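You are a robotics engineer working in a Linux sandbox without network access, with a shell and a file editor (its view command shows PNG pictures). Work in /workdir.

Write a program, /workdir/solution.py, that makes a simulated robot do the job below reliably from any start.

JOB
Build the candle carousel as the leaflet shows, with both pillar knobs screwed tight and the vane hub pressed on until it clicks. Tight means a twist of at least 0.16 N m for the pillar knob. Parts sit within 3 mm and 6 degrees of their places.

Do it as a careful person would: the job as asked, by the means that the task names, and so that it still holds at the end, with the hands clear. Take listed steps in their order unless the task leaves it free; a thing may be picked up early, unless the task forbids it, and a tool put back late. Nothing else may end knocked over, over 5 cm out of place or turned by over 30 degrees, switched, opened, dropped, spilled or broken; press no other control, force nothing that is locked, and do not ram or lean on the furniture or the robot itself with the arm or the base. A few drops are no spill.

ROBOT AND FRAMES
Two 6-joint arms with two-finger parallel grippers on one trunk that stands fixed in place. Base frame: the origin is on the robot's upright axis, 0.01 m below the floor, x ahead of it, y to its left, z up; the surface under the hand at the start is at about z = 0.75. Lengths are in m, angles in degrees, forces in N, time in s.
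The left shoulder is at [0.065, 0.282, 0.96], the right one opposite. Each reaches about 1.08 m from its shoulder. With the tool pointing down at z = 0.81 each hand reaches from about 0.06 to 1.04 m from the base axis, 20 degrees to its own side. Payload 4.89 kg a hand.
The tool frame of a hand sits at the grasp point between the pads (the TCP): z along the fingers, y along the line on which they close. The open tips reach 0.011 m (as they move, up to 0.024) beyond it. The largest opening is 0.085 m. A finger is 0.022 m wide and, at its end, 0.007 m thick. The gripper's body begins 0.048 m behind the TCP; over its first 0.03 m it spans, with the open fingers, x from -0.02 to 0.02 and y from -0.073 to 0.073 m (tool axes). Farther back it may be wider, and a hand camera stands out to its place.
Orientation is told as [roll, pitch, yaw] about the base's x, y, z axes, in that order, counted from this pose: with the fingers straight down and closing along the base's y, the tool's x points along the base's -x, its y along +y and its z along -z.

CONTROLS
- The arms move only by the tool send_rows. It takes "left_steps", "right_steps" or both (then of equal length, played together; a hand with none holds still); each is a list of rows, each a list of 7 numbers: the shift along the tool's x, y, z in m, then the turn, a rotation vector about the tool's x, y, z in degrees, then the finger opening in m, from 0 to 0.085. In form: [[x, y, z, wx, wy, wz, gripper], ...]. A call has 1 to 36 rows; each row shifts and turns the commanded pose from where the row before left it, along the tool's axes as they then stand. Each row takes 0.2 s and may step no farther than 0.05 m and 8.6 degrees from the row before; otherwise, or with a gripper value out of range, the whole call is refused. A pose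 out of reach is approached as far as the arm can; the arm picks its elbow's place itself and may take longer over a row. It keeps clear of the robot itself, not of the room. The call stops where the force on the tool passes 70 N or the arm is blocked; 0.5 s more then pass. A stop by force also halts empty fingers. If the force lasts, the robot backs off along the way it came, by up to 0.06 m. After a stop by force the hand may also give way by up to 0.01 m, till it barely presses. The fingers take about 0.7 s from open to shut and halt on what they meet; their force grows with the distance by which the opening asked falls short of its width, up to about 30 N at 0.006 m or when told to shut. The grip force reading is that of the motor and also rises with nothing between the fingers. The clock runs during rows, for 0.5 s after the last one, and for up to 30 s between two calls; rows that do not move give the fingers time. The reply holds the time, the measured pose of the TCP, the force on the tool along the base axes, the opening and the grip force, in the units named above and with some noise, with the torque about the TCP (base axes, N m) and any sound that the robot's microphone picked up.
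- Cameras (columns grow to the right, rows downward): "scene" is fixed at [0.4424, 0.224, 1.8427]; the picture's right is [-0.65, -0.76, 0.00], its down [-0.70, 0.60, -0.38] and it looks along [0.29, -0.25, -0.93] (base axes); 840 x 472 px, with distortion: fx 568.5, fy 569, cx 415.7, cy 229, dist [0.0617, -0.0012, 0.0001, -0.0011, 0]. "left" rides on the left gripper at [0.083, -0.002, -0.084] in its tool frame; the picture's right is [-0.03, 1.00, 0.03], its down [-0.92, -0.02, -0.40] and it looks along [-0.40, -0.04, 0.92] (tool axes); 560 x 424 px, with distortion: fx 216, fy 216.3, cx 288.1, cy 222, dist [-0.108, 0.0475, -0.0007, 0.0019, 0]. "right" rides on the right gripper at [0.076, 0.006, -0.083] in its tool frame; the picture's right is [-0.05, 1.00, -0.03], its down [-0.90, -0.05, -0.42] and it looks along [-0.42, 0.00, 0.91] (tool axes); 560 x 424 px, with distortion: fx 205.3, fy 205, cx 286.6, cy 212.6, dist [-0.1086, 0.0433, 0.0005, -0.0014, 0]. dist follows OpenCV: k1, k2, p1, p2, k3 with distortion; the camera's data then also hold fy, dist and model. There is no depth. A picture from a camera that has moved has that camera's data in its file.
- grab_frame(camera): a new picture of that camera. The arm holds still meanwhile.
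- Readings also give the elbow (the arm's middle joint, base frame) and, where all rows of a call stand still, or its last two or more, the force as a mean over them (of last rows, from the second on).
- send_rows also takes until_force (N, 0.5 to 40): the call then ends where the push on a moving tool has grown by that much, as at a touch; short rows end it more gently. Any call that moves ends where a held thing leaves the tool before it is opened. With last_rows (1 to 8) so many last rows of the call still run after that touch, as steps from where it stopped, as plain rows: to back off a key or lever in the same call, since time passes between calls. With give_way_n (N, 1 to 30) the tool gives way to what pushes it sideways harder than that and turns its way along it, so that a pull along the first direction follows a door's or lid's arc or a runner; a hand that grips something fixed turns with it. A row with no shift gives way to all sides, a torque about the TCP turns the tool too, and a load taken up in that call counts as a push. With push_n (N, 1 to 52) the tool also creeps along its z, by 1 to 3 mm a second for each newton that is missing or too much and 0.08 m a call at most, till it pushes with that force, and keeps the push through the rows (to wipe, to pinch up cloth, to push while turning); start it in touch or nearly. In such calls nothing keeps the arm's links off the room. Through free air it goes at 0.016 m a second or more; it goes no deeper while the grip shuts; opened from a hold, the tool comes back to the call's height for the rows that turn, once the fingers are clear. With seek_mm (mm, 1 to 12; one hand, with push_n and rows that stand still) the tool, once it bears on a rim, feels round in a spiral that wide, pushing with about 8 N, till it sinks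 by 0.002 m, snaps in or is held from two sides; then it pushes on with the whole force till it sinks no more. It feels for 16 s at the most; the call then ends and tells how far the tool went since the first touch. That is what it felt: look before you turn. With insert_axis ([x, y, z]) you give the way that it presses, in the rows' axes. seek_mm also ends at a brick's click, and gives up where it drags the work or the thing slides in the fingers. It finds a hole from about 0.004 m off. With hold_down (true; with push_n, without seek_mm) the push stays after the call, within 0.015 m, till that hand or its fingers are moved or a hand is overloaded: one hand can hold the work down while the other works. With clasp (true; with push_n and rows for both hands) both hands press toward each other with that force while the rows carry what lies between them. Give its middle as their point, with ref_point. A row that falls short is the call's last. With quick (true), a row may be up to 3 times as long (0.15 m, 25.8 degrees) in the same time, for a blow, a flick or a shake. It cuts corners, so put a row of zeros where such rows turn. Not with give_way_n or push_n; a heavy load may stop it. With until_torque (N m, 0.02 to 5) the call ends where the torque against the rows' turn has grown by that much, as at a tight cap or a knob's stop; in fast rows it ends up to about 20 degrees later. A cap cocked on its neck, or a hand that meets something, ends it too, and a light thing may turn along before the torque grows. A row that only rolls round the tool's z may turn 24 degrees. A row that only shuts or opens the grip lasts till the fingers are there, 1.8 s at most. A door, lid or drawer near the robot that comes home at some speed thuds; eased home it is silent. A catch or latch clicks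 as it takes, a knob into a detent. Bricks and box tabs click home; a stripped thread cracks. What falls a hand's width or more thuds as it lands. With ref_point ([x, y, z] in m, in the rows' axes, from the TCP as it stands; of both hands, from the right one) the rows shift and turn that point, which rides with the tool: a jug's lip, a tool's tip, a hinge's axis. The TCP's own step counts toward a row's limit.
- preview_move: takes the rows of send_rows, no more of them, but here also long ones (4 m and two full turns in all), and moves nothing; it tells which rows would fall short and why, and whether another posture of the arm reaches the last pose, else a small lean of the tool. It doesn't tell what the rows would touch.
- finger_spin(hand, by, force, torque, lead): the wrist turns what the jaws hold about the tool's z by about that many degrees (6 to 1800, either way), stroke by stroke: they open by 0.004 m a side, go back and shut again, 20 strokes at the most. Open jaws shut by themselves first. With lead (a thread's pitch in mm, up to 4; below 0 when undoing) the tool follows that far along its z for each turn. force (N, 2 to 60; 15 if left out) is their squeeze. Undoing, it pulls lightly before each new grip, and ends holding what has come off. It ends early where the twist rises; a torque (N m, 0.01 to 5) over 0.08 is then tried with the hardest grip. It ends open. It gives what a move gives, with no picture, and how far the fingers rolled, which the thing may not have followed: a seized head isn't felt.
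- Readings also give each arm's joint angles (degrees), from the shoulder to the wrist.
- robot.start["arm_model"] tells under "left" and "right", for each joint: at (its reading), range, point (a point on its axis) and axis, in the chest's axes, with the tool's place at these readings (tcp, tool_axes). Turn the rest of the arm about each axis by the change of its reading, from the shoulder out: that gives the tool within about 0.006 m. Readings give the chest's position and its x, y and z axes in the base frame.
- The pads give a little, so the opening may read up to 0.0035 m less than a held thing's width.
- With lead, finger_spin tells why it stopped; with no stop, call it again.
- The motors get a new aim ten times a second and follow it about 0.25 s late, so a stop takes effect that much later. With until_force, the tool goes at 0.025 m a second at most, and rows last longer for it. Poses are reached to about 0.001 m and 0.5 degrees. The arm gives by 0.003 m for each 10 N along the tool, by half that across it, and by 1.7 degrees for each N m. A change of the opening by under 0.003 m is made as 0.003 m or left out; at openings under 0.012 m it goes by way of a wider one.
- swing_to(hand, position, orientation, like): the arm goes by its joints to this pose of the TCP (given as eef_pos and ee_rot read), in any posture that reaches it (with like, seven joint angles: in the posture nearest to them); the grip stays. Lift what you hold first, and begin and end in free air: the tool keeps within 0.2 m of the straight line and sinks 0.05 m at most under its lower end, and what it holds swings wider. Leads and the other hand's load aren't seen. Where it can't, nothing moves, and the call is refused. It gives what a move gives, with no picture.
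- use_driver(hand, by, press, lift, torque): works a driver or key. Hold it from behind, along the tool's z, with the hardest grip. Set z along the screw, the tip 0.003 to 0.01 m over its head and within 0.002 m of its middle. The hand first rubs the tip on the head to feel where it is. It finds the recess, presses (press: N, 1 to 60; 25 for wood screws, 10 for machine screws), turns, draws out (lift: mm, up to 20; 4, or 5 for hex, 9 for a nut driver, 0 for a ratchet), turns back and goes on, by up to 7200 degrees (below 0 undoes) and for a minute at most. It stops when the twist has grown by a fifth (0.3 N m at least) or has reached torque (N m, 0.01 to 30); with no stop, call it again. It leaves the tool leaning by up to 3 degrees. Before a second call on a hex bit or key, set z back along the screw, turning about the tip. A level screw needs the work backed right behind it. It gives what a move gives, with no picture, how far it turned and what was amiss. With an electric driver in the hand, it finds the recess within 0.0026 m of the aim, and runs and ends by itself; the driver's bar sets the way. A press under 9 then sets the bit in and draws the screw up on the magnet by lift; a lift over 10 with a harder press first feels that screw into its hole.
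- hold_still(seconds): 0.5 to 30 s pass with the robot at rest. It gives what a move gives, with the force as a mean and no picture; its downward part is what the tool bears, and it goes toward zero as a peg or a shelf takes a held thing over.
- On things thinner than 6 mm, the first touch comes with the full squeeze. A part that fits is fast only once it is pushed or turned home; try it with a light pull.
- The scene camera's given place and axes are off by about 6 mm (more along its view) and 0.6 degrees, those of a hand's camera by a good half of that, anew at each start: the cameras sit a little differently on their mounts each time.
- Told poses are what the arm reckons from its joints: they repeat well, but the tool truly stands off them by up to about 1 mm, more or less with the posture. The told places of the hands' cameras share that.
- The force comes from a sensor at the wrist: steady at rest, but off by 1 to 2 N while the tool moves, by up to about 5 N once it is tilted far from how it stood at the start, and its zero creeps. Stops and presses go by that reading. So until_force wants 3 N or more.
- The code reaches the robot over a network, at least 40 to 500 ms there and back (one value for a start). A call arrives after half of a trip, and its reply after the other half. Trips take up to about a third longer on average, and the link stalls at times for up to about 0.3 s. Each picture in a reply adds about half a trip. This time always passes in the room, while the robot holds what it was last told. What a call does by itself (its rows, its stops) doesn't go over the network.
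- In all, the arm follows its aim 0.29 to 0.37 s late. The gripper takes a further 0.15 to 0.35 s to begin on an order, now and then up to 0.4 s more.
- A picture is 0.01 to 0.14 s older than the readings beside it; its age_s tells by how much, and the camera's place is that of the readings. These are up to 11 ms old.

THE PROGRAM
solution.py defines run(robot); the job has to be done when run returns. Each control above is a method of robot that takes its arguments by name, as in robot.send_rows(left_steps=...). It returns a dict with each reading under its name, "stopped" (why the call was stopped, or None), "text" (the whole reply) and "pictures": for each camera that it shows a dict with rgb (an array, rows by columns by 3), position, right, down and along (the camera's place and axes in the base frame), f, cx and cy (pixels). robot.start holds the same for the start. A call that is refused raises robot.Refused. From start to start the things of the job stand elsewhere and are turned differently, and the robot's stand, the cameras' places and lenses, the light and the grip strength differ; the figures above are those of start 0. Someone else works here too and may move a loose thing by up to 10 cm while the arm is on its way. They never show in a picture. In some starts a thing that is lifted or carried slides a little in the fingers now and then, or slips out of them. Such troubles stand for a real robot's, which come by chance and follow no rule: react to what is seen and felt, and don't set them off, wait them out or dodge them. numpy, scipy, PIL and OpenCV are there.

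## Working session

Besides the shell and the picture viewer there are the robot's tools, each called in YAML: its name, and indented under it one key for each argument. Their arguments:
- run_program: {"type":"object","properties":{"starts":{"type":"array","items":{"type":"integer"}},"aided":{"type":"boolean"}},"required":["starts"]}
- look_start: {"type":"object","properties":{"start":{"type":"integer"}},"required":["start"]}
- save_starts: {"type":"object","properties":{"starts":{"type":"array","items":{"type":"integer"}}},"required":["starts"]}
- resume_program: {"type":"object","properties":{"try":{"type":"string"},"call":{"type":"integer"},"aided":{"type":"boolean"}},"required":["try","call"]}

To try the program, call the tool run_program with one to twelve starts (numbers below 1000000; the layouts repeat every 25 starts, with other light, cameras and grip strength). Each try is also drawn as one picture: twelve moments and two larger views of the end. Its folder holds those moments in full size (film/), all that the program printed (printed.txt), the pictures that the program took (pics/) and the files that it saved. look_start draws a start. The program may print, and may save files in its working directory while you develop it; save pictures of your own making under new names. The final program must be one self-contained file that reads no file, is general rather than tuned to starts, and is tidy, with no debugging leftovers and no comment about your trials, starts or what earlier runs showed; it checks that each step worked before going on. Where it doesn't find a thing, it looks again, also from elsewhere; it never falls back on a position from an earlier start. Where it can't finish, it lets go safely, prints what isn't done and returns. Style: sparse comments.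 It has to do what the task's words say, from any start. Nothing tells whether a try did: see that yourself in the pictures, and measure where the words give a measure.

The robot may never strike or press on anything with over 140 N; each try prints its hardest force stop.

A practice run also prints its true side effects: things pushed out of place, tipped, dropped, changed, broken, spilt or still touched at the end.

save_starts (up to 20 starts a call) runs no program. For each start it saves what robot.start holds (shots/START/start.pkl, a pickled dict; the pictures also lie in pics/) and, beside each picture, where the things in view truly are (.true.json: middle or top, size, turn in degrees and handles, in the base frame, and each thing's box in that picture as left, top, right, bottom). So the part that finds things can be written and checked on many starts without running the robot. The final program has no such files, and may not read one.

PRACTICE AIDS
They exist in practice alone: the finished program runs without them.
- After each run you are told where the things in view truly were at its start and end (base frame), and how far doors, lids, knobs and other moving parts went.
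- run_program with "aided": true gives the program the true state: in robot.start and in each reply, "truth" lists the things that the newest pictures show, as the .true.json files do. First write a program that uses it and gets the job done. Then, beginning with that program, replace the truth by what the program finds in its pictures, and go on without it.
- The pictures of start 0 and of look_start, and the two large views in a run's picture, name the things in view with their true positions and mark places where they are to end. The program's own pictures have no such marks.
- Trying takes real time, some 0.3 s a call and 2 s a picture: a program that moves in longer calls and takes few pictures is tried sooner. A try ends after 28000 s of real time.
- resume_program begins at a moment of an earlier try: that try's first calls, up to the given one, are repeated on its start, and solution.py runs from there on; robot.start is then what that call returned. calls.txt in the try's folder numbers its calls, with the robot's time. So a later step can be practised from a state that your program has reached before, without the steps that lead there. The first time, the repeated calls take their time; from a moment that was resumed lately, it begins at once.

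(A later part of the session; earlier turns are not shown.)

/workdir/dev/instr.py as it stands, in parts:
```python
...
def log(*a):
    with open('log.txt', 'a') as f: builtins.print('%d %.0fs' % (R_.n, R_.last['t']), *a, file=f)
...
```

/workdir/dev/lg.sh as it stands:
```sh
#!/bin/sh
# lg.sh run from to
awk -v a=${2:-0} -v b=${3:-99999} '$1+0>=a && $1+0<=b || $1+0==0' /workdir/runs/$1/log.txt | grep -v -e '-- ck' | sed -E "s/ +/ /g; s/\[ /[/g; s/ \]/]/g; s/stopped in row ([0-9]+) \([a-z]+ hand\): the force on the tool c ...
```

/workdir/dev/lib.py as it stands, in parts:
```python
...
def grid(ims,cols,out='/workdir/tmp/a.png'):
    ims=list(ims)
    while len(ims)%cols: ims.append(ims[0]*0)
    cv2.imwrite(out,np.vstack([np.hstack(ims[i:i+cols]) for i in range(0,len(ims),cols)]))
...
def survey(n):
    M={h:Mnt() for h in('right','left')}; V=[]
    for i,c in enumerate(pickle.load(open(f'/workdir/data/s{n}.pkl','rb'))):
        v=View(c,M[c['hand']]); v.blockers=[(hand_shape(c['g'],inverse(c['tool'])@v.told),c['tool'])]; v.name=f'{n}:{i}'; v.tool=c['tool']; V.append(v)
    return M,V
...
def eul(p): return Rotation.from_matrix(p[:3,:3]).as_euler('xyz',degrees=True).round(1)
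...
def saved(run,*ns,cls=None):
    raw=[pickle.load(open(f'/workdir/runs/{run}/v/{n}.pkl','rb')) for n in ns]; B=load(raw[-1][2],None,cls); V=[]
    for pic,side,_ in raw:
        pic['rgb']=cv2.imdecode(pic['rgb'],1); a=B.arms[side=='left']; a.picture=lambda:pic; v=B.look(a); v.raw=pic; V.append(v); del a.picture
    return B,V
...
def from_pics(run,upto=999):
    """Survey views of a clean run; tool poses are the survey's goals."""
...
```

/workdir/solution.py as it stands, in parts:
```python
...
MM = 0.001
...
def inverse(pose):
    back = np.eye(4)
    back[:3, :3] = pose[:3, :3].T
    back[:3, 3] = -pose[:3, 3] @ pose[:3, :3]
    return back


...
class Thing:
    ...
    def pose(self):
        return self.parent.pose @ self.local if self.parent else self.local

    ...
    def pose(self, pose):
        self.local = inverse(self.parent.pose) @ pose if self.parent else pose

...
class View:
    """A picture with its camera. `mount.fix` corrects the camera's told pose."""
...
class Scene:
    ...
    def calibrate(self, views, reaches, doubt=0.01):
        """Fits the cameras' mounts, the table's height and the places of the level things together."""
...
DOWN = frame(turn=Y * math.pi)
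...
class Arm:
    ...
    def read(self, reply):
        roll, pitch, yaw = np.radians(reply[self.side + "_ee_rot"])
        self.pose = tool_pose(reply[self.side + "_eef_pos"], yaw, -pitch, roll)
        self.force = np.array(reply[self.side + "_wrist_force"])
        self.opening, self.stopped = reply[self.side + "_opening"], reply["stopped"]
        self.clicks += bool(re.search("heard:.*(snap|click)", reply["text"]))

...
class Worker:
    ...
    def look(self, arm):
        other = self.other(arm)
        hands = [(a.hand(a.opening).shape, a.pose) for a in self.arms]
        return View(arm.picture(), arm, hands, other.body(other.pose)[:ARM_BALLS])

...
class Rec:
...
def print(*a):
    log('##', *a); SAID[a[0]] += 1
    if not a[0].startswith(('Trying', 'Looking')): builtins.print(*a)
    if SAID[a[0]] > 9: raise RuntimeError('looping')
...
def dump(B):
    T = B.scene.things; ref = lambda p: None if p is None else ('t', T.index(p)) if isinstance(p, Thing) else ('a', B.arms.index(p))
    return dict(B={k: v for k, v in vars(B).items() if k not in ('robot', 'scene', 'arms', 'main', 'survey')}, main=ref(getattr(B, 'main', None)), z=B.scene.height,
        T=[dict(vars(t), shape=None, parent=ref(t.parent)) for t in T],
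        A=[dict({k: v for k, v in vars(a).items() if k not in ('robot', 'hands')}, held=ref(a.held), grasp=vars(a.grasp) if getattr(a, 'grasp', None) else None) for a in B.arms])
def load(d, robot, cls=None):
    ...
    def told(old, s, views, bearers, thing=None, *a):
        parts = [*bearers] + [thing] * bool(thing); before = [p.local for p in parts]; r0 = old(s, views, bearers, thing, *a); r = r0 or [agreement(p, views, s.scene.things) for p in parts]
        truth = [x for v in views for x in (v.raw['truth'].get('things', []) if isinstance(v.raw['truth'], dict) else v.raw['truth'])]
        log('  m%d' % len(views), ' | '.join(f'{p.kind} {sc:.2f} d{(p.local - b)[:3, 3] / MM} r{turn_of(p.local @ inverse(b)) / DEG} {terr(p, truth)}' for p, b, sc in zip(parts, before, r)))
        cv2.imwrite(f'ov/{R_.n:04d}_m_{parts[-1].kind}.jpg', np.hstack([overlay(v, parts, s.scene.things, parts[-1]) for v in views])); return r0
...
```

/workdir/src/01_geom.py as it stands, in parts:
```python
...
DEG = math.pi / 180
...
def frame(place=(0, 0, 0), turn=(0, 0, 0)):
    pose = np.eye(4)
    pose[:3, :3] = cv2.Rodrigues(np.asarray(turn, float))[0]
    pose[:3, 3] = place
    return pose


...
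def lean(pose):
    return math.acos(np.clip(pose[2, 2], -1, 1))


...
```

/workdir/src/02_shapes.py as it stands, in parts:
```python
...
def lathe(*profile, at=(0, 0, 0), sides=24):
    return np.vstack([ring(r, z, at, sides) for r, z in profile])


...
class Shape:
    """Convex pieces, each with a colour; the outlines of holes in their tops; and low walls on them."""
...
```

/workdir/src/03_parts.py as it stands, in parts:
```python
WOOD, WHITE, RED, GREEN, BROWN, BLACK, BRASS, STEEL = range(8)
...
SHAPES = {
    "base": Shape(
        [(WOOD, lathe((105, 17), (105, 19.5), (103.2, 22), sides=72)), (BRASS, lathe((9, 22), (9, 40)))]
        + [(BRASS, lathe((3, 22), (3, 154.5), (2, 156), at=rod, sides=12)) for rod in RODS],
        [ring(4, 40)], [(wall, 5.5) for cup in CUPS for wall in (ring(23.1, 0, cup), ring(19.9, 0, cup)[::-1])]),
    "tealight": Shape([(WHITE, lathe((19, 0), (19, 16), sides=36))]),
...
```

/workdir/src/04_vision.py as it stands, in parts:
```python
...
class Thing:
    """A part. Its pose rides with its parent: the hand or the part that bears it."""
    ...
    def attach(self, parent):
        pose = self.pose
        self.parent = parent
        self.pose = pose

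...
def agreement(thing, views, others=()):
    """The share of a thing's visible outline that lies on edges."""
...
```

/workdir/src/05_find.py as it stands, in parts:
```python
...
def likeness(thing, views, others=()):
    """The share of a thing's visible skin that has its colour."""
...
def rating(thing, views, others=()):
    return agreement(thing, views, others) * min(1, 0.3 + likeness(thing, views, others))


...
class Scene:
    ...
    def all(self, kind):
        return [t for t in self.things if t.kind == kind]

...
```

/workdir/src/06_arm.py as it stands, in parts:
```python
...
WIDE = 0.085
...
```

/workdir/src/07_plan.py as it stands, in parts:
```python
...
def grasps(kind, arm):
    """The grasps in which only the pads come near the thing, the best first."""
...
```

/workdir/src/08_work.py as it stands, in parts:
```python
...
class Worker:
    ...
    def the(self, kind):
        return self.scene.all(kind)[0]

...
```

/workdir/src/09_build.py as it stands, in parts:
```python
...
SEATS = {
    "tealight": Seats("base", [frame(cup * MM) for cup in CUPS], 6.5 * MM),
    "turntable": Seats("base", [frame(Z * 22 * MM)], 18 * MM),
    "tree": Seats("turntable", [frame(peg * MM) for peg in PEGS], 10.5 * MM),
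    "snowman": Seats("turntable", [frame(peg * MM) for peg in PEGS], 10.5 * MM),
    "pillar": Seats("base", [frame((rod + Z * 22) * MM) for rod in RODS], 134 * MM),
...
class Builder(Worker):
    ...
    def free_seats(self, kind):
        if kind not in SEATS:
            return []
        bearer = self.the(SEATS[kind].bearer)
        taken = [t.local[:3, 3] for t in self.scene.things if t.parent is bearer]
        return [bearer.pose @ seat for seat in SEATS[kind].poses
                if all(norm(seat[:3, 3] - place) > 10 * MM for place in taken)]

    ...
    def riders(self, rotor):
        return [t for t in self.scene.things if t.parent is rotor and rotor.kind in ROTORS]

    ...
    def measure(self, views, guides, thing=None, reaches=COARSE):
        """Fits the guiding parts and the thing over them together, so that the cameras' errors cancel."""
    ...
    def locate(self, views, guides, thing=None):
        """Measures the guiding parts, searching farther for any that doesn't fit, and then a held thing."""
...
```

```bash
cd /workdir && cat src/*.py > solution.py; cat >> dev/lib.py <<'E'
def clean(run):
    f=f'/workdir/tmp/b{run}.pkl'
    if not os.path.exists(f):
        B,V=from_pics(run,60); B.scene.survey(V[:16]); B.scene.calibrate(V[:16],(3,2,2),1e-6); pickle.dump(dump(B),open(f,'wb'))
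    B=load(pickle.load(open(f,'rb')),None); B.run=run; return B
def shots(B,*ns):
    P=[]
    for n in ns:
        f=glob.glob(f'/workdir/runs/{B.run}/pics/{n:03d}_*.json')[0]; arm=B.arms['left' in f]
        pic=json.load(open(f)); pic['rgb']=cv2.imread(f[:-4]+'png')[:,:,::-1].copy(); arm.aim=arm.pose=View(pic,arm).told@inverse(arm.bracket); P.append((arm,dict(pic,n=n)))
    V=[]
    for arm,pic in P: arm.picture=lambda:pic; v=B.look(arm); v.raw=pic; V.append(v); del arm.picture
    return V
E
cat > tmp/t5.py <<'E'
exec(open('/workdir/dev/lib.py').read())
np.set_printoptions(precision=1)
B=clean('065_start411'); S=B.scene; a,o=B.arms
for n in (266,273,282,289,295,301,304,317,321,331,337,344,349,352,364,372,379): shots(B,n); print(n,a.pose[:3,3]/MM,eul(a.pose@DOWN))
E
python3 tmp/t5.py; python3 - <<'E'
import cv2,numpy as np
r='/workdir/runs/065_start411/pics/'
def c(f,x,y,w=110,flip=False):
    im=cv2.imread(r+f+'.png')[max(0,y-w):y+w,x-w:x+w]; im=cv2.resize(im,(550,550),interpolation=cv2.INTER_CUBIC); return im[::-1,::-1] if flip else im
cv2.imwrite('/workdir/tmp/a.png',np.vstack([np.hstack([c('352_right',285,280,flip=1),c('364_right',285,280,flip=1),c('365_left',290,210,70,flip=1)]),np.hstack([c('372_right',285,280,flip=1),c('373_left',270,110,100),c('380_left',270,110,100)])]))
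E
```

```text
266 [731.3 -45.9 840.7] [  0.4 -25.4 -20.6]
273 [731.5 -44.3 829.5] [  0.2 -25.8 -21.8]
282 [707.2 -36.1 867.9] [  0.2 -25.8 -21.3]
289 [755.7 -54.  945.9] [ 0.1 -0.2 77.8]
295 [755.2 -53.5 946.5] [ -0.2  -0.3 -22.3]
301 [ 633.4 -565.1  817.7] [  0.1 -25.1  90.1]
304 [ 633.  -547.8  780.6] [  0.1 -25.1  90.1]
317 [728.2 -59.9 841.1] [ -2.7 -25.9  10.4]
321 [725.8 -61.8 829.9] [ -2.2 -26.7  10.6]
331 [699.8 -61.8 868.1] [ -2.5 -26.3  10.2]
337 [754.9 -53.3 945.7] [-0.  -0.1 87.9]
344 [754.  -52.2 945.3] [ -0.   -0.2 -32. ]
349 [ 563.8 -483.   822.7] [ -0.1 -25.1 -29.9]
352 [ 578.7 -491.6  786.2] [ -0.1 -25.1 -29.9]
364 [726.6 -60.2 846.9] [ -2.6 -25.8  10.4]
372 [732.1 -34.8 847.3] [ -0.7 -29.  -24.7]
379 [739.9 -31.3 848.8] [ -1.  -34.2 -21.2]
```

View /workdir/tmp/a.png

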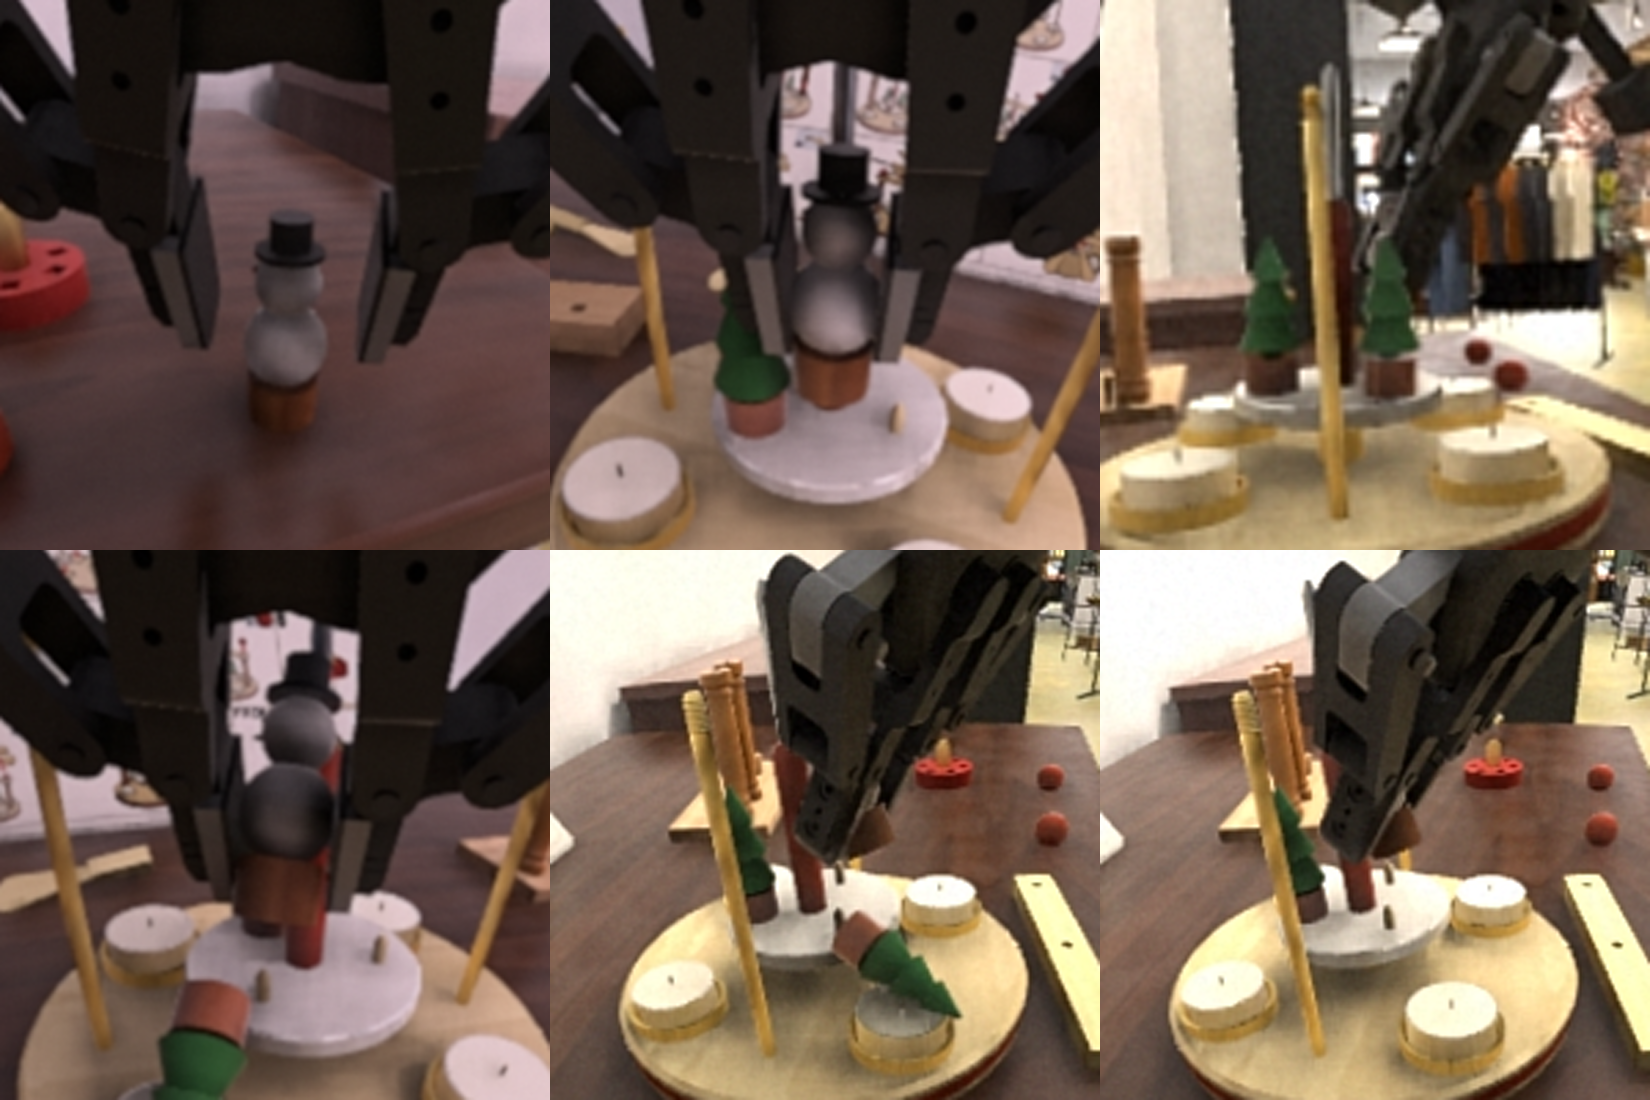

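```bash
cd /workdir && cat > tmp/t5.py <<'E'
exec(open('/workdir/dev/lib.py').read())
np.set_printoptions(precision=1)
B=clean('065_start411'); S=B.scene; a,o=B.arms
base=B.the('base'); T=B.the('turntable')
for kind in ('tealight','turntable'):
    for t,p in zip(S.all(kind),SEATS[kind].poses): t.parent,t.local=base,p
a.opening=.0296; o.opening=WIDE
V=shots(B,332,344)[1:]
B.locate(V,[base,T])
for t,p in zip(S.all('tree'),SEATS['tree'].poses): t.parent,t.local=T,p
B.locate(V,[base,T]); print(eul(T.pose),[agreement(t,V,S.things) for t in [base,T]+S.all('tree')], B.free_seats('snowman')[0][:3,3]/MM)
ims=[ovl(v,[T]+S.all('tree'),S.things,T) for v in V]
k=B.the('snowman'); V=shots(B,364,365); a.opening=.0235
g=min(grasps('snowman',a),key=lambda g:lean(a.pose@inverse(g.hold)))
k.parent,k.local=a,inverse(g.hold); a.held,a.grasp,a.hold=k,g,g.hold
V=shots(B,364,365); L0=T.local; B0=base.local
print(B.measure(V,[base,T]),eul(T.pose)); T.local=L0; base.local=B0;V=shots(B,364,365)
B.locate(V,[base,T],k); print(eul(T.pose),[round(rating(t,V,S.things),2) for t in [base,T,k]+S.all('tree')], B.free_seats('snowman')[0][:3,3]/MM)
ims+=[ovl(v,[T,k]+S.all('tree'),S.things,T) for v in V]
grid(ims,3)
L=T.local
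for ang in range(-180,180,10):
    T.local=L@frame(turn=Z*ang*DEG); print(ang,eul(T.pose)[2],[round(float(rating(t,V,S.things)),2) for t in [T]+S.all('tree')],[round(float(likeness(t,V,S.things)),2) for t in S.all('tree')])
E
python3 tmp/t5.py
```

```text
[-1.6  2.1 84.5] [np.float64(0.7648838833693385), np.float64(0.7675711599046627), np.float64(0.1430792117688194), np.float64(0.1385592373738037)] [780.8 -71.2 784.8]
[np.float64(0.7614691866873137), np.float64(0.43307576323567637)] [-4.9 -0.1 90.5]
[-5.3 -0.1 90.3] [np.float64(0.76), np.float64(0.43), np.float64(0.3), np.float64(0.14), np.float64(0.08)] [780.7 -69.4 785.6]
-180 -89.7 [0.36, 0.05, 0.12] [0.0, 0.42]
-170 -79.8 [0.38, 0.04, 0.11] [0.0, 0.29]
-160 -69.8 [0.38, 0.03, 0.1] [0.0, 0.19]
-150 -59.8 [0.38, 0.07, 0.09] [0.19, 0.22]
-140 -49.9 [0.36, 0.05, 0.09] [0.2, 0.1]
-130 -39.9 [0.37, 0.05, 0.1] [0.32, 0.23]
-120 -29.8 [0.39, 0.07, 0.15] [0.39, 0.3]
-110 -19.8 [0.39, 0.1, 0.18] [0.52, 0.46]
-100 -9.8 [0.41, 0.13, 0.31] [0.64, 0.66]
-90 0.3 [0.42, 0.15, 0.59] [0.58, 0.7]
-80 10.3 [0.41, 0.14, 0.24] [0.55, 0.58]
-70 20.3 [0.41, 0.08, 0.16] [0.51, 0.53]
-60 30.4 [0.4, 0.16, 0.14] [0.62, 0.52]
-50 40.4 [0.39, 0.15, 0.1] [0.37, 0.44]
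-40 50.4 [0.39, 0.12, 0.08] [0.16, 0.33]
-30 60.4 [0.4, 0.08, 0.06] [0.12, 0.27]
-20 70.3 [0.4, 0.07, 0.06] [0.0, 0.29]
-10 80.3 [0.42, 0.07, 0.04] [0.04, 0.21]
0 90.3 [0.43, 0.14, 0.08] [0.25, 0.24]
10 100.2 [0.42, 0.13, 0.06] [0.29, 0.22]
20 110.2 [0.42, 0.24, 0.02] [0.41, 0.0]
30 120.2 [0.42, 0.6, 0.02] [0.75, 0.0]
40 130.1 [0.4, 0.26, 0.05] [0.75, 0.0]
50 140.1 [0.4, 0.18, 0.07] [0.66, 0.05]
60 150.2 [0.4, 0.15, 0.07] [0.56, 0.0]
70 160.2 [0.41, 0.11, 0.04] [0.5, 0.0]
80 170.2 [0.41, 0.09, 0.05] [0.36, 0.07]
90 -179.7 [0.38, 0.07, 0.07] [0.29, 0.22]
100 -169.7 [0.34, 0.07, 0.05] [0.28, 0.25]
110 -159.7 [0.37, 0.06, 0.06] [0.28, 0.31]
120 -149.6 [0.36, 0.11, 0.07] [0.32, 0.4]
130 -139.6 [0.35, 0.08, 0.09] [0.39, 0.48]
140 -129.6 [0.33, 0.08, 0.12] [0.36, 0.56]
150 -119.6 [0.34, 0.03, 0.13] [0.22, 0.53]
160 -109.7 [0.33, 0.1, 0.15] [0.25, 0.64]
170 -99.7 [0.35, 0.07, 0.1] [0.06, 0.6]
```

View /workdir/tmp/a.png

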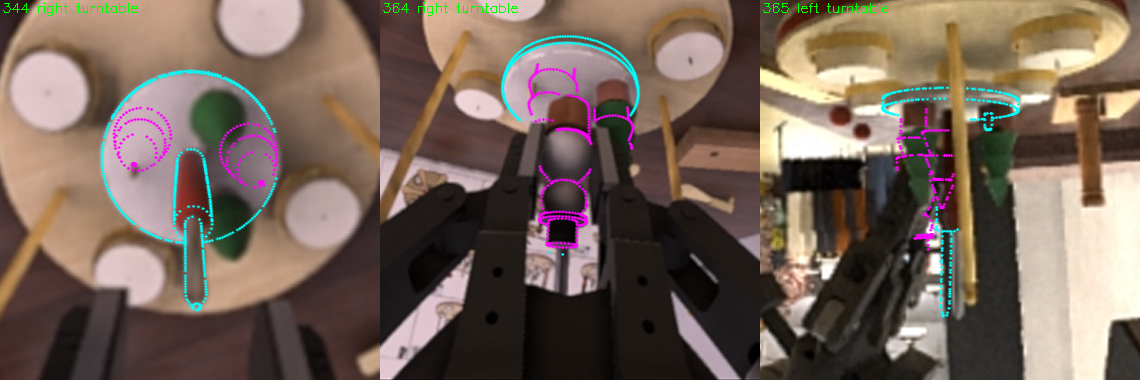

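```bash
cd /workdir && sed -n 106,198p src/04_vision.py; grep -n "turntable\|PEGS" src/03_parts.py; ls -d runs/*/v | wc -l; ls -d runs/*/v | tail -50 | cut -d/ -f2 | tr '\n' ' '
```

```text
def in_sight(eye, points, solids, balls):
    rays, to = unit(points - eye), balls[:, :3] - eye
    along = np.clip(rays @ to.T, 0, norm(points - eye, axis=-1, keepdims=True))
    free = ((to * to).sum(1) - 2 * along * (rays @ to.T) + along ** 2 > balls[:, 3] ** 2).all(-1)
    for shape, pose in solids:
        to = apply(pose, shape.middle) - eye
        near = free & (to @ to - (rays @ to) ** 2 < (shape.radius + 3 * MM) ** 2)
        if near.any():
            back = inverse(pose)
            free[near] = ~shape.hides(apply(back, eye), apply(back, points[near]), 1.2 * MM)
    return free


def ramp(values, zero, one):
    return np.minimum(np.maximum((values - float(zero)) / float(one - zero), 0), 1)


def sample(image, pixels):
    return cv2.remap(image, np.float32(pixels), None, cv2.INTER_LINEAR, borderMode=cv2.BORDER_REPLICATE)


class Outline:
    """The edge points of a thing that one view should show, and the edges found near them."""

    def __init__(self, thing, view, others):
        self.thing, self.view = thing, view
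        eye = apply(inverse(thing.pose), view.eye)
        chosen = thing.shape.outline(eye, 1.5 * norm(eye - thing.shape.middle) / view.focal[0])
        others = [t for t in others if t is not thing]
        chosen = chosen[view.unblocked(apply(thing.pose, thing.shape.points[chosen]), others)]
        self.points, self.tangents = thing.shape.points[chosen], thing.shape.tangents[chosen]

    def pixels(self):
        return self.view.project(apply(self.thing.pose, self.points))

    def search(self, reach):
        pixels = self.pixels()
        along = unit(self.view.project(apply(self.thing.pose, self.points + 0.1 * MM * self.tangents)) - pixels)
        self.normals = along[:, ::-1] * (1, -1)
        steps = np.arange(-reach - 1, reach + 1.01, 0.5)
        line = pixels[:, None] + steps[:, None] * self.normals[:, None]
        colours = sum(sample(self.view.image, line + side * along[:, None]) for side in (-0.7, 0.7)) / 2
        slope = norm(colours[:, 2:] - colours[:, :-2], axis=2)
        before, here, after, steps = slope[:, :-2], slope[:, 1:-1], slope[:, 2:], steps[2:-2]
        peaks = np.where((here >= before) & (here > after), here, 0)
        best = np.arange(len(pixels)), (peaks * np.exp(-(steps / reach) ** 2)).argmax(1)
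        bend = np.minimum(before[best] - 2 * here[best] + after[best], -1e-6)
        offset = steps[best[1]] + np.clip(0.25 * (before[best] - after[best]) / bend, -0.25, 0.25)
        self.found = pixels + offset[:, None] * self.normals
        self.strength = np.clip((peaks[best] - 2.0) / 8.0, 0, 1)
        self.contrast = (colours[:, 3:-1, 0] - colours[:, 1:-3, 0])[best] / 60

    def misses(self):
        return ((self.pixels() - self.found) * self.normals).sum(1)


def solve(pairs, update, sigmas, others=(), reaches=(6, 4, 3, 2, 2), focus=None):
    """Fits the numbers that `update` applies, near zero by `sigmas`, to the edges of (thing, view) pairs."""
    sigmas = np.asarray(sigmas, float)
    x = np.zeros(len(sigmas))
    update(x)
    for reach in reaches:
        outlines = [o for o in (Outline(t, v, others) for t, v in pairs) if len(o.points) > 3]
        if not outlines:
            break
        for outline in outlines:
            outline.search(reach)

        def misses(at):
            update(at * sigmas)
            return np.concatenate([o.misses() for o in outlines])

        miss = misses(x)
        slopes = np.column_stack([(misses(x + 0.01 * e) - miss) / 0.01 for e in np.eye(len(x))])
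        strength = np.concatenate([o.strength for o in outlines])
        if focus is not None:
            points = np.vstack([apply(o.thing.pose, o.points) for o in outlines])
            strength = strength * 2 / (1 + (cdist(points, focus).min(1) / 0.05) ** 2)
        # Bright things look larger than they are, by an amount of each camera's own.
        glare = [np.concatenate([0.4 * o.contrast * (o.view.mount is mount) for o in outlines])
                 for mount in {o.view.mount for o in outlines}]
        slopes, known = np.column_stack([slopes, *glare]), np.pad(x, (0, len(glare)))
        step = np.zeros(len(known))
        for scale in (1.0, 0.5, 0.3, 0.2, 0.2):
            weighted = slopes.T * (strength / (1 + ((miss + slopes @ step) / (scale * reach)) ** 2))
            step = -np.linalg.solve(weighted @ slopes + np.eye(len(known)), weighted @ miss + known)
        x += step[:len(x)]
        update(x * sigmas)
    return x * sigmas


6:PEGS = [polar(27, 120 * k * DEG, 29) for k in range(3)]
17:    "turntable": Shape(
21:        + [(BRASS, lathe((2.3, 0), (2.3, 8), (1.5, 10.3), at=peg, sides=12)) for peg in PEGS]),
49:STAND_PEGS = block([0], (-78, -50, -29, 29, 50, 78), (20, 27, 34)) * MM
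50:SHAPES["stand"].cloud = np.vstack([SHAPES["stand"].cloud, STAND_PEGS])
64
045_start122 045_start124 046_start120 047_start126 047_start128 047_start129 047_start132 047_start137 047_start139 048_start126 048_start128 048_start129 048_start132 048_start137 048_start139 049_start130 049_start131 049_start133 049_start145 049_start146 049_start149 051_start202 051_start207 051_start211 051_start212 051_start215 051_start218 053_start228 053_start229 053_start230 053_start231 053_start233 053_start237 054_start233 055_start238 055_start239 055_start241 055_start242 055_start244 055_start245 056_start242 056_start246 056_start247 056_start248 056_start249 056_start250 061_start248 066_start411 066_start412 066_start415 
```

```bash
cd /workdir && sh dev/lg.sh 066_start411 200 400 | grep -v -e trim -e carry -e opening -e send | cut -c1-170 | head -50
```

```text
202 m2 base .71 d[.1 -.3 0] err[.2 -1.3 -.6] | tealight .87 d[-.3 .1 -.1] r[.3 1.9 .1] 
202 PICK turntable right [925.9 -517.6 733.6] tool [0 0 -20.3] cost .0 final 
207 confirm turntable True .77 moved [.2 -.2 0] err[-.9 -.8 .6] 
210 confirm turntable True .72 moved [.1 .3 0] err[-.8 -.6 .6] 
214 MOUNT turntable tool [0 -.1 24.1]
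221 m2 base .79 d[0 .7 0] err[.2 -.6 -.6] | turntable .77 d[.3 -.6 .9] r[.4 -.1 -.4] err[-.2 -.4 -.3] tilt .7/0
224 m2 base .78 d[-.1 0 0] err[.1 -.6 -.6] | turntable .77 d[-.3 .1 -.4] r[0 -.2 .2] err[-.2 -.5 -1] tilt .4/0
229 release at [762.3 -55.6 21.6] F [-.3 -.8 0] g13.5 33.4
233 m2 base .76 d[-.1 -.2 0] err[0 -.8 -.6] | turntable .76 d[-.2 0 .3] r[-.1 .1 1.3] err[-.2 -.8 -1.2] tilt .2/0
233 PICK tree right [888 -241.8 733.5] tool [0 -25 -75] cost 2.1 final 
238 confirm tree True .62 moved [.1 -.1 0] err[-1 -.9 .5] 
241 confirm tree True .52 moved [.1 .3 0] err[-.9 -.6 .5] 
245 MOUNT tree tool [-.1 -25.1 -19.5]
252 m2 base .77 d[.3 -.3 0] err[.3 -1 -.6] | turntable .72 d[0 0 0] r[.2 -.3 -1.6] err[.4 -1.2 -1.6] tilt .2/0 | tree .62 d[.3 -.4 1] r[.1 0 -.1] err[.2 -.7 -1.3] tilt .3
255 m2 base .76 d[0 .1 0] err[.2 -.9 -.6] | turntable .78 d[0 0 0] r[-.1 .1 1.2] err[.3 -.9 -1.6] tilt .1/0 | tree .65 d[.3 .3 0] r[-.1 .9 0] err[.1 -.1 -.7] tilt .6/0
260 release at [736.6 -46.7 50.3] F [-.3 -1.4 .3] g24.3 32.9
264 m2 base .76 d[.1 -.4 0] err[.3 -1.4 -.6] | turntable .74 d[0 0 0] r[-2.7 .7 1.1] err[-.3 -1 -.6] tilt 2.8/3 | tree .70 d[.5 -.3 .9] r[.2 -.1 .1] err[-.3 -.7 -1] tilt 
264 confirm vane True .24 moved [1.1 4.7 0] err[.7 3.3 .5] tilt 35.5/35
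264 TURN turntable -100
269 m1 base .70 d[-.4 .4 0] err[0 -1 -.6] | turntable .79 d[0 0 0] r[0 .1 -1.2] err[-.5 -.5 -.6] tilt 2.7/3
275 m1 base .72 d[-1.1 -.5 0] err[-.1 -1.5 -.6] | turntable .77 d[0 0 0] r[1.3 1.4 6.4] err[.1 -.7 -.6] tilt 2.4/2
275 PICK tree right [632.6 -534.6 733.6] tool [0 -25 90.1] cost 2.2 final 
280 confirm tree True .69 moved [.2 .2 0] err[-.2 -.4 .6] 
283 confirm tree True .65 moved [.3 -.5 0] err[.1 -1 .6] 
290 MOUNT tree tool [-2.4 -25.8 8.6]
295 m2 base .76 d[.6 .2 0] err[.5 -1.3 -.6] | turntable .72 d[0 0 0] r[-.1 -.7 .6] err[.4 -1.5 -.6] tilt 2.0/2 | tree .61 d[-.4 -.7 .9] r[-.2 .3 .1] err[.1 -.5 -.7] tilt 
299 m2 base .75 d[-.2 .1 0] err[.3 -1.2 -.6] | turntable .71 d[0 0 0] r[0 .2 -.1] err[.2 -1.1 -.6] tilt 2.1/2 | tree .62 d[.1 -.2 .6] r[.2 .6 -.1] err[.4 -.7 -.8] tilt 2.
301 release at [734 -59.3 49.5] F [-1.3 -2.1 3.9] g24.0 33.2
305 m2 base .76 d[.2 -.1 0] err[.5 -1.3 -.6] | turntable .75 d[0 0 0] r[-.8 -.6 .3] err[.2 -.9 -.6] tilt 2.6/3 | tree .69 d[0 .7 .6] r[-.3 0 -.1] err[0 -1.4 -1] tilt 2.4/
305 confirm vane True .23 moved [1.4 4.8 0] err[1 3.4 .5] tilt 35.5/35
305 TURN turntable -120
310 m1 base .71 d[-.3 .3 0] err[.1 -1 -.6] | turntable .72 d[0 0 0] r[.1 .5 -.9] err[.1 .1 -.6] tilt 2.7/3
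316 m1 base .75 d[-.9 -.6 0] r[0 0 .5] err[-.7 -1.6 -.6] | turntable .64 d[0 0 0] r[1.6 1.2 1.7] err[.3 -.9 -.6] tilt 2.1/3
316 PICK snowman right [590.8 -498.3 733.8] tool [0 -25 -29.9] cost .7 final 
321 confirm snowman True .61 moved [.1 .6 0] err[-1.1 .3 .8] 
324 confirm snowman True .33 moved [-.3 .2 0] err[-1.5 .5 .8] 
328 MOUNT snowman tool [-2.3 -25.3 11]
333 m2 base .75 d[.9 .4 0] r[0 0 -.5] err[.2 -1.2 -.6] | turntable .63 d[0 0 0] r[-.8 -.4 -4.1] err[.3 -.8 -.6] tilt 2.3/3 | snowman .59 d[.7 -.6 1] r[-.1 1.1 0] err[-.3 
339 m2 base .76 d[0 .1 0] err[.3 -1.1 -.6] | turntable .60 d[0 0 0] r[.7 .7 -.3] err[.3 -.8 -.6] tilt 2.5/3 | snowman .57 d[-.8 0 .4] r[.2 -.6 -.1] err[.4 -.3 -.7] tilt 3
341 release at [733.7 -57 50.2] F [-.3 -1.5 .4] g22.4 32.3
345 m2 base .75 d[0 .1 0] err[.3 -1 -.6] | turntable .66 d[0 0 0] r[-1.2 -.6 -13.7] err[-.6 -1 -.6] tilt 2.6/3 | snowman .61 d[-1 2.6 1.1] r[-.1 0 -.6] err[.8 -.4 -1.2] t
345 confirm vane True .24 moved [1.2 3.9 0] err[.9 2.5 .5] tilt 35.5/35
345 Traceback (most recent call last):
 File "solution.py", line 2323, in run
 try: run_(R_)
 ~~~~^^^^
 File "solution.py", line 2181, in run
 builder.build()
 ~~~~~~~~~~~~~^^
 File "solution.py", line 1729, in build
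```

```bash
cd /workdir && nproc; free -g | head -2; sed -n 1,60p src/03_parts.py; cat > tmp/t6.py <<'E'
exec(open('/workdir/dev/lib.py').read())
from multiprocessing import Pool
SHAPES['peg']=Shape([(BRASS, lathe((2.3, 0), (2.3, 8), (1.5, 10.3), sides=12))])
def cases():
    for f in sorted(glob.glob('/workdir/runs/*/log.txt')):
        run=f.split('/')[-2]
        if int(run[:3])<47 or not os.path.isdir(f[:-7]+'v'): continue
        for l in open(f):
            m=re.match(r'(\d+) \d+s +m([12]) base.*\| turntable [^|]*(\| (tree|snowman).*)?$',l.strip())
            if m and (m[3] or m[2]=='1'): yield run,int(m[1]),int(m[2])
def job(c):
    run,n,k=c
    try: B,V=saved(run,*range(n-k+1,n+1))
    except Exception as e: return None
    S=B.scene; T=B.the('turntable'); base=B.the('base')
    if T.parent is not base: return None
    tr=[x for v in V for x in (v.raw['truth'].get('things',[]) if isinstance(v.raw['truth'],dict) else v.raw['truth']) if x['name']=='turntable']
    if not tr: return None
    B.measure(V,[base,T]); L=T.local; R=B.riders(T)
    pegs=[Thing('peg',p) for p in B.free_seats('tree')]
    for p in pegs: p.attach(T)
    out=[]
    for ang in range(-180,180,4):
        T.local=L@frame(turn=Z*ang*DEG)
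        out.append((agreement(T,V,S.things),sum(rating(p,V,S.things) for p in pegs),sum(rating(p,V,[t for t in S.things if t is not T]) for p in pegs),sum(rating(p,V,S.things) for p in R)))
    T.local=L
    return c,len(R),eul(T.pose)[2],tr[0],np.array(out)
if __name__=='__main__':
    C=list(cases()); print(len(C)); t=time.time()
    with Pool(4) as p: O=[o for o in p.map(job,C,4) if o]
    pickle.dump(O,open('/workdir/tmp/rot.pkl','wb')); print(len(O),time.time()-t,O[0][3])
E
timeout 570 python3 tmp/t6.py
```

```text
2
               total        used        free      shared  buff/cache   available
Mem:               3           0           3           0           0           3


WOOD, WHITE, RED, GREEN, BROWN, BLACK, BRASS, STEEL = range(8)
CUPS = [polar(75, (45 + 90 * k) * DEG, 22) for k in range(4)]
RODS = [polar(74, 180 * k * DEG) for k in range(2)]
PEGS = [polar(27, 120 * k * DEG, 29) for k in range(3)]
SLOTS = block([-10], (-72, 0, 72), [20])
BLADE = np.vstack([block([x], (-half, half), (-0.4, 0.4))
                   for x, half in ((34, 7.2), (86.6, 21.1), (91.4, 18.8), (97.7, 4.5))])
PILLAR_END = [(11.8, 0), (11.8, 7.3), (8.8, 10.6)], [(8.8, 10.6), (10.9, 14), (9, 18)]
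SHAPES = {
    "base": Shape(
        [(WOOD, lathe((105, 17), (105, 19.5), (103.2, 22), sides=72)), (BRASS, lathe((9, 22), (9, 40)))]
        + [(BRASS, lathe((3, 22), (3, 154.5), (2, 156), at=rod, sides=12)) for rod in RODS],
        [ring(4, 40)], [(wall, 5.5) for cup in CUPS for wall in (ring(23.1, 0, cup), ring(19.9, 0, cup)[::-1])]),
    "tealight": Shape([(WHITE, lathe((19, 0), (19, 16), sides=36))]),
    "turntable": Shape(
        [(WHITE, lathe((42, 23), (42, 29), sides=48)), (RED, lathe((6.4, 29), (6.9, 80), (6.6, 104))),
         (STEEL, lathe((2.8, 104), (2.8, 152), (1, 158), sides=12)),
         (BRASS, lathe((1.5, 0), (3, 3), (3, 23), sides=12))]
        + [(BRASS, lathe((2.3, 0), (2.3, 8), (1.5, 10.3), at=peg, sides=12)) for peg in PEGS]),
    "tree": Shape(
        [(BROWN, lathe((10.3, 0), (10.3, 17))), (GREEN, lathe((12.4, 17), (6.9, 30.7))),
         (GREEN, lathe((10.4, 30.7), (4.7, 44))), (GREEN, lathe((7.4, 44), (0.5, 60)))]),
    "snowman": Shape(
        [(BROWN, lathe((10.3, 0), (10.3, 17))),
         (WHITE, lathe((9.3, 17), (11.3, 20), (12.1, 25), (10.3, 31), (4.8, 37))),
         (WHITE, lathe((5, 37), (8.6, 40.5), (9, 45), (6.8, 49.5), (5, 50.2))),
         (BLACK, lathe((8.9, 50.2), (8.9, 51.7))), (BLACK, lathe((5.4, 51.7), (5.4, 60)))]),
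    "pillar": Shape(
        [(BROWN, lathe(*[(r, abs(end - z)) for r, z in profile])) for end in (0, 112) for profile in PILLAR_END]
        + [(BROWN, lathe((9, 18), (9.7, 56), (9, 94)))], [ring(4.4, 112, sides=12)]),
    "crossbar": Shape(
        [(WOOD, block((-88.2, 88.2), (-12.2, 12.2), (0, 12)))],
        [ring(3.3, 12, at, 12) for at in RODS + [(0, 0, 0)]]),
    "knob": Shape([(RED, lathe((8.8, 0), (12.6, 5.5), (12.7, 11), (11.5, 16), (8.6, 19.5), (3.5, 22)))]),
    "hub": Shape(
        [(RED, lathe((29.2, 0), (29.2, 14.7), sides=36)), (BRASS, lathe((7, 14.7), (7, 32.7), (3, 39)))],
        [square(3.95, polar(20, 60 * k * DEG, 14.7), 60 * k * DEG) for k in range(6)]),
    "vane": Shape(
        [(WOOD, block((-5.2, 34), (-5.9, 5.9), (0, 11.8))),
         (WOOD, np.vstack([square(half, Z * z) for half, z in ((3.9, 0), (3.9, -9.3), (2.7, -11.3))])),
         (WOOD, apply(frame(Z * 6, X * 30.5 * DEG), BLADE))]),
    "rack": Shape([(WOOD, block((-24, 24), (-100, 100), (0, 20)))], [square(4.1, slot) for slot in SLOTS]),
    "stand": Shape([(WOOD, block((-44.4, 44.4), (-99.2, 99.2), (0, 11.5)))]),
    "leaflet": Shape([(WHITE, apply(frame(turn=Y * 30 * DEG), block((0, 1), (-210, 210), (1, 297))))],
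                     spacing=4 * MM),
}
STAND_PEGS = block([0], (-78, -50, -29, 29, 50, 78), (20, 27, 34)) * MM
SHAPES["stand"].cloud = np.vstack([SHAPES["stand"].cloud, STAND_PEGS])


def tip_reach(opening):
    return math.sqrt(0.0575 ** 2 - (opening / 2 - 0.0057) ** 2) - 0.0337


def hand_boxes(opening, lens):
    """The hand as boxes (pose, half size) in its tool frame; the fingertips come first."""
    tip, half = tip_reach(opening), opening / 2

545
```

```bash
cd /workdir && sed -i 's/C=list(cases());/C=list(cases());/; s/Pool(4)/Pool(2,maxtasksperchild=10)/; s/range(-180,180,4)/range(-180,180,6)/' tmp/t6.py && python3 tmp/t6.py
```

```text
545
545 422.9348373413086 {'name': 'turntable', 'centre': [0.865, -0.137, 0.839], 'size': [0.084, 0.084, 0.158], 'yaw': -24.0, 'tilt': 0, 'foot_top_z': [0.76, 0.918]}
```

```bash
cd /workdir && cat > tmp/t7.py <<'E'
import pickle,numpy as np
np.set_printoptions(precision=2,suppress=True,linewidth=200)
O=pickle.load(open('tmp/rot.pkl','rb')); A=np.arange(-180,180,6)
w=lambda x,p:(x+p/2)%p-p/2
E=np.array([w(o[2]-o[3]['yaw'],120) for o in O]); off=np.angle(np.exp(3j*np.radians(E)).mean(),True)/3; print('offset',off); E=w(E-off,120)
for n in (0,1,2):
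    e=abs(E[[o[1]==n for o in O]]); print(n,len(e),np.percentile(e,[50,90,97,100]))
print([(o[0],o[1],round(e)) for o,e in zip(O,E) if abs(e)>7])
for name,W in dict(T=(5,0,0,1),pegT=(0,1,0,1),peg=(0,0,1,1),riders=(0,0,0,1),half=(0,0,.5,1)).items():
    for n in (0,1,2):
      for k in (1,2):
        M=[]
        for o,e in zip(O,E):
            if o[1]!=n or abs(e)>7 or o[0][2]!=k: continue
            s=o[4]@W; d=abs(w(A+e,360 if n else 120)); M.append(s[d<10].max()-s[d>15].max())
        if M: print(name,n,k,len(M),np.percentile(M,[0,2,10,50]))
E
python3 tmp/t7.py
```

```text
offset 29.50818207455563
0 151 [0.91 2.49 4.09 6.21]
1 206 [ 0.79  2.14 42.66 51.59]
2 188 [ 0.79 46.29 56.85 59.49]
[(('048_start128', 276, 1), 1, 47), (('048_start128', 297, 2), 1, 50), (('048_start128', 303, 2), 1, 52), (('048_start128', 315, 1), 2, 42), (('048_start128', 321, 1), 2, 43), (('048_start128', 368, 2), 2, 44), (('048_start128', 374, 2), 2, 47), (('048_start128', 383, 2), 2, 41), (('049_start133', 342, 1), 2, -34), (('049_start133', 364, 2), 2, -35), (('049_start133', 367, 2), 2, -35), (('049_start133', 373, 2), 2, -33), (('051_start211', 292, 1), 2, -58), (('051_start211', 310, 2), 2, -58), (('051_start211', 313, 2), 2, -56), (('051_start211', 322, 2), 2, -48), (('053_start228', 288, 1), 1, 41), (('053_start228', 306, 2), 1, 28), (('053_start231', 338, 1), 2, -43), (('053_start231', 355, 2), 2, -45), (('053_start231', 361, 2), 2, -44), (('053_start231', 367, 2), 2, -44), (('053_start237', 322, 1), 2, -44), (('053_start237', 341, 2), 2, -55), (('053_start237', 348, 2), 2, 57), (('053_start237', 351, 2), 2, -58), (('053_start237', 359, 2), 2, -19), (('053_start237', 359, 2), 2, -19), (('055_start244', 307, 1), 1, -31), (('055_start244', 324, 2), 1, -46), (('055_start244', 331, 2), 1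, -47), (('055_start244', 336, 2), 1, -39), (('055_start244', 348, 1), 2, -45), (('055_start244', 354, 1), 2, -44), (('055_start244', 374, 2), 2, -43), (('055_start244', 377, 2), 2, -49), (('055_start244', 386, 2), 2, -43), (('055_start245', 358, 1), 2, 46), (('055_start245', 375, 2), 2, 53), (('055_start245', 381, 2), 2, -54), (('055_start245', 390, 2), 2, -43), (('055_start245', 394, 2), 2, -50), (('055_start245', 400, 2), 2, 39), (('056_start242', 288, 1), 1, -38), (('056_start242', 306, 2), 1, -44), (('056_start242', 309, 2), 1, -43), (('056_start242', 315, 2), 1, -36), (('056_start242', 320, 1), 2, -48), (('056_start242', 326, 1), 2, -48), (('056_start242', 346, 2), 2, -45), (('056_start242', 352, 2), 2, -46), (('056_start242', 360, 2), 2, -45), (('066_start411', 316, 1), 2, -57), (('066_start411', 333, 2), 2, 59), (('066_start411', 339, 2), 2, 59), (('066_start411', 345, 2), 2, -53)]
T 0 1 20 [0.16 0.16 0.2  0.27]
T 0 2 131 [0.   0.04 0.12 0.24]
T 1 1 76 [0.33 0.38 0.44 0.57]
T 1 2 117 [-0.24 -0.14  0.09  0.44]
T 2 1 66 [0.33 0.35 0.47 0.6 ]
T 2 2 79 [-0.34 -0.02  0.17  0.5 ]
pegT 0 1 20 [0. 0. 0. 0.]
pegT 0 2 131 [0. 0. 0. 0.]
pegT 1 1 76 [0.19 0.21 0.26 0.34]
pegT 1 2 117 [-0.22 -0.11 -0.    0.23]
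pegT 2 1 66 [0.28 0.31 0.38 0.46]
pegT 2 2 79 [-0.12 -0.05  0.12  0.38]
peg 0 1 20 [0.21 0.22 0.25 0.32]
peg 0 2 131 [-0.04 -0.01  0.05  0.18]
peg 1 1 76 [0.31 0.32 0.38 0.48]
peg 1 2 117 [-0.13 -0.06  0.07  0.3 ]
peg 2 1 66 [0.37 0.41 0.47 0.59]
peg 2 2 79 [-0.03  0.1   0.23  0.42]
riders 0 1 20 [0. 0. 0. 0.]
riders 0 2 131 [0. 0. 0. 0.]
riders 1 1 76 [0.19 0.21 0.26 0.34]
riders 1 2 117 [-0.22 -0.11 -0.    0.23]
riders 2 1 66 [0.28 0.31 0.38 0.46]
riders 2 2 79 [-0.12 -0.05  0.12  0.38]
half 0 1 20 [0.11 0.11 0.12 0.16]
half 0 2 131 [-0.02 -0.01  0.03  0.09]
half 1 1 76 [0.27 0.3  0.32 0.42]
half 1 2 117 [-0.17 -0.04  0.04  0.27]
half 2 1 66 [0.33 0.36 0.42 0.53]
half 2 2 79 [-0.08  0.03  0.17  0.4 ]
```

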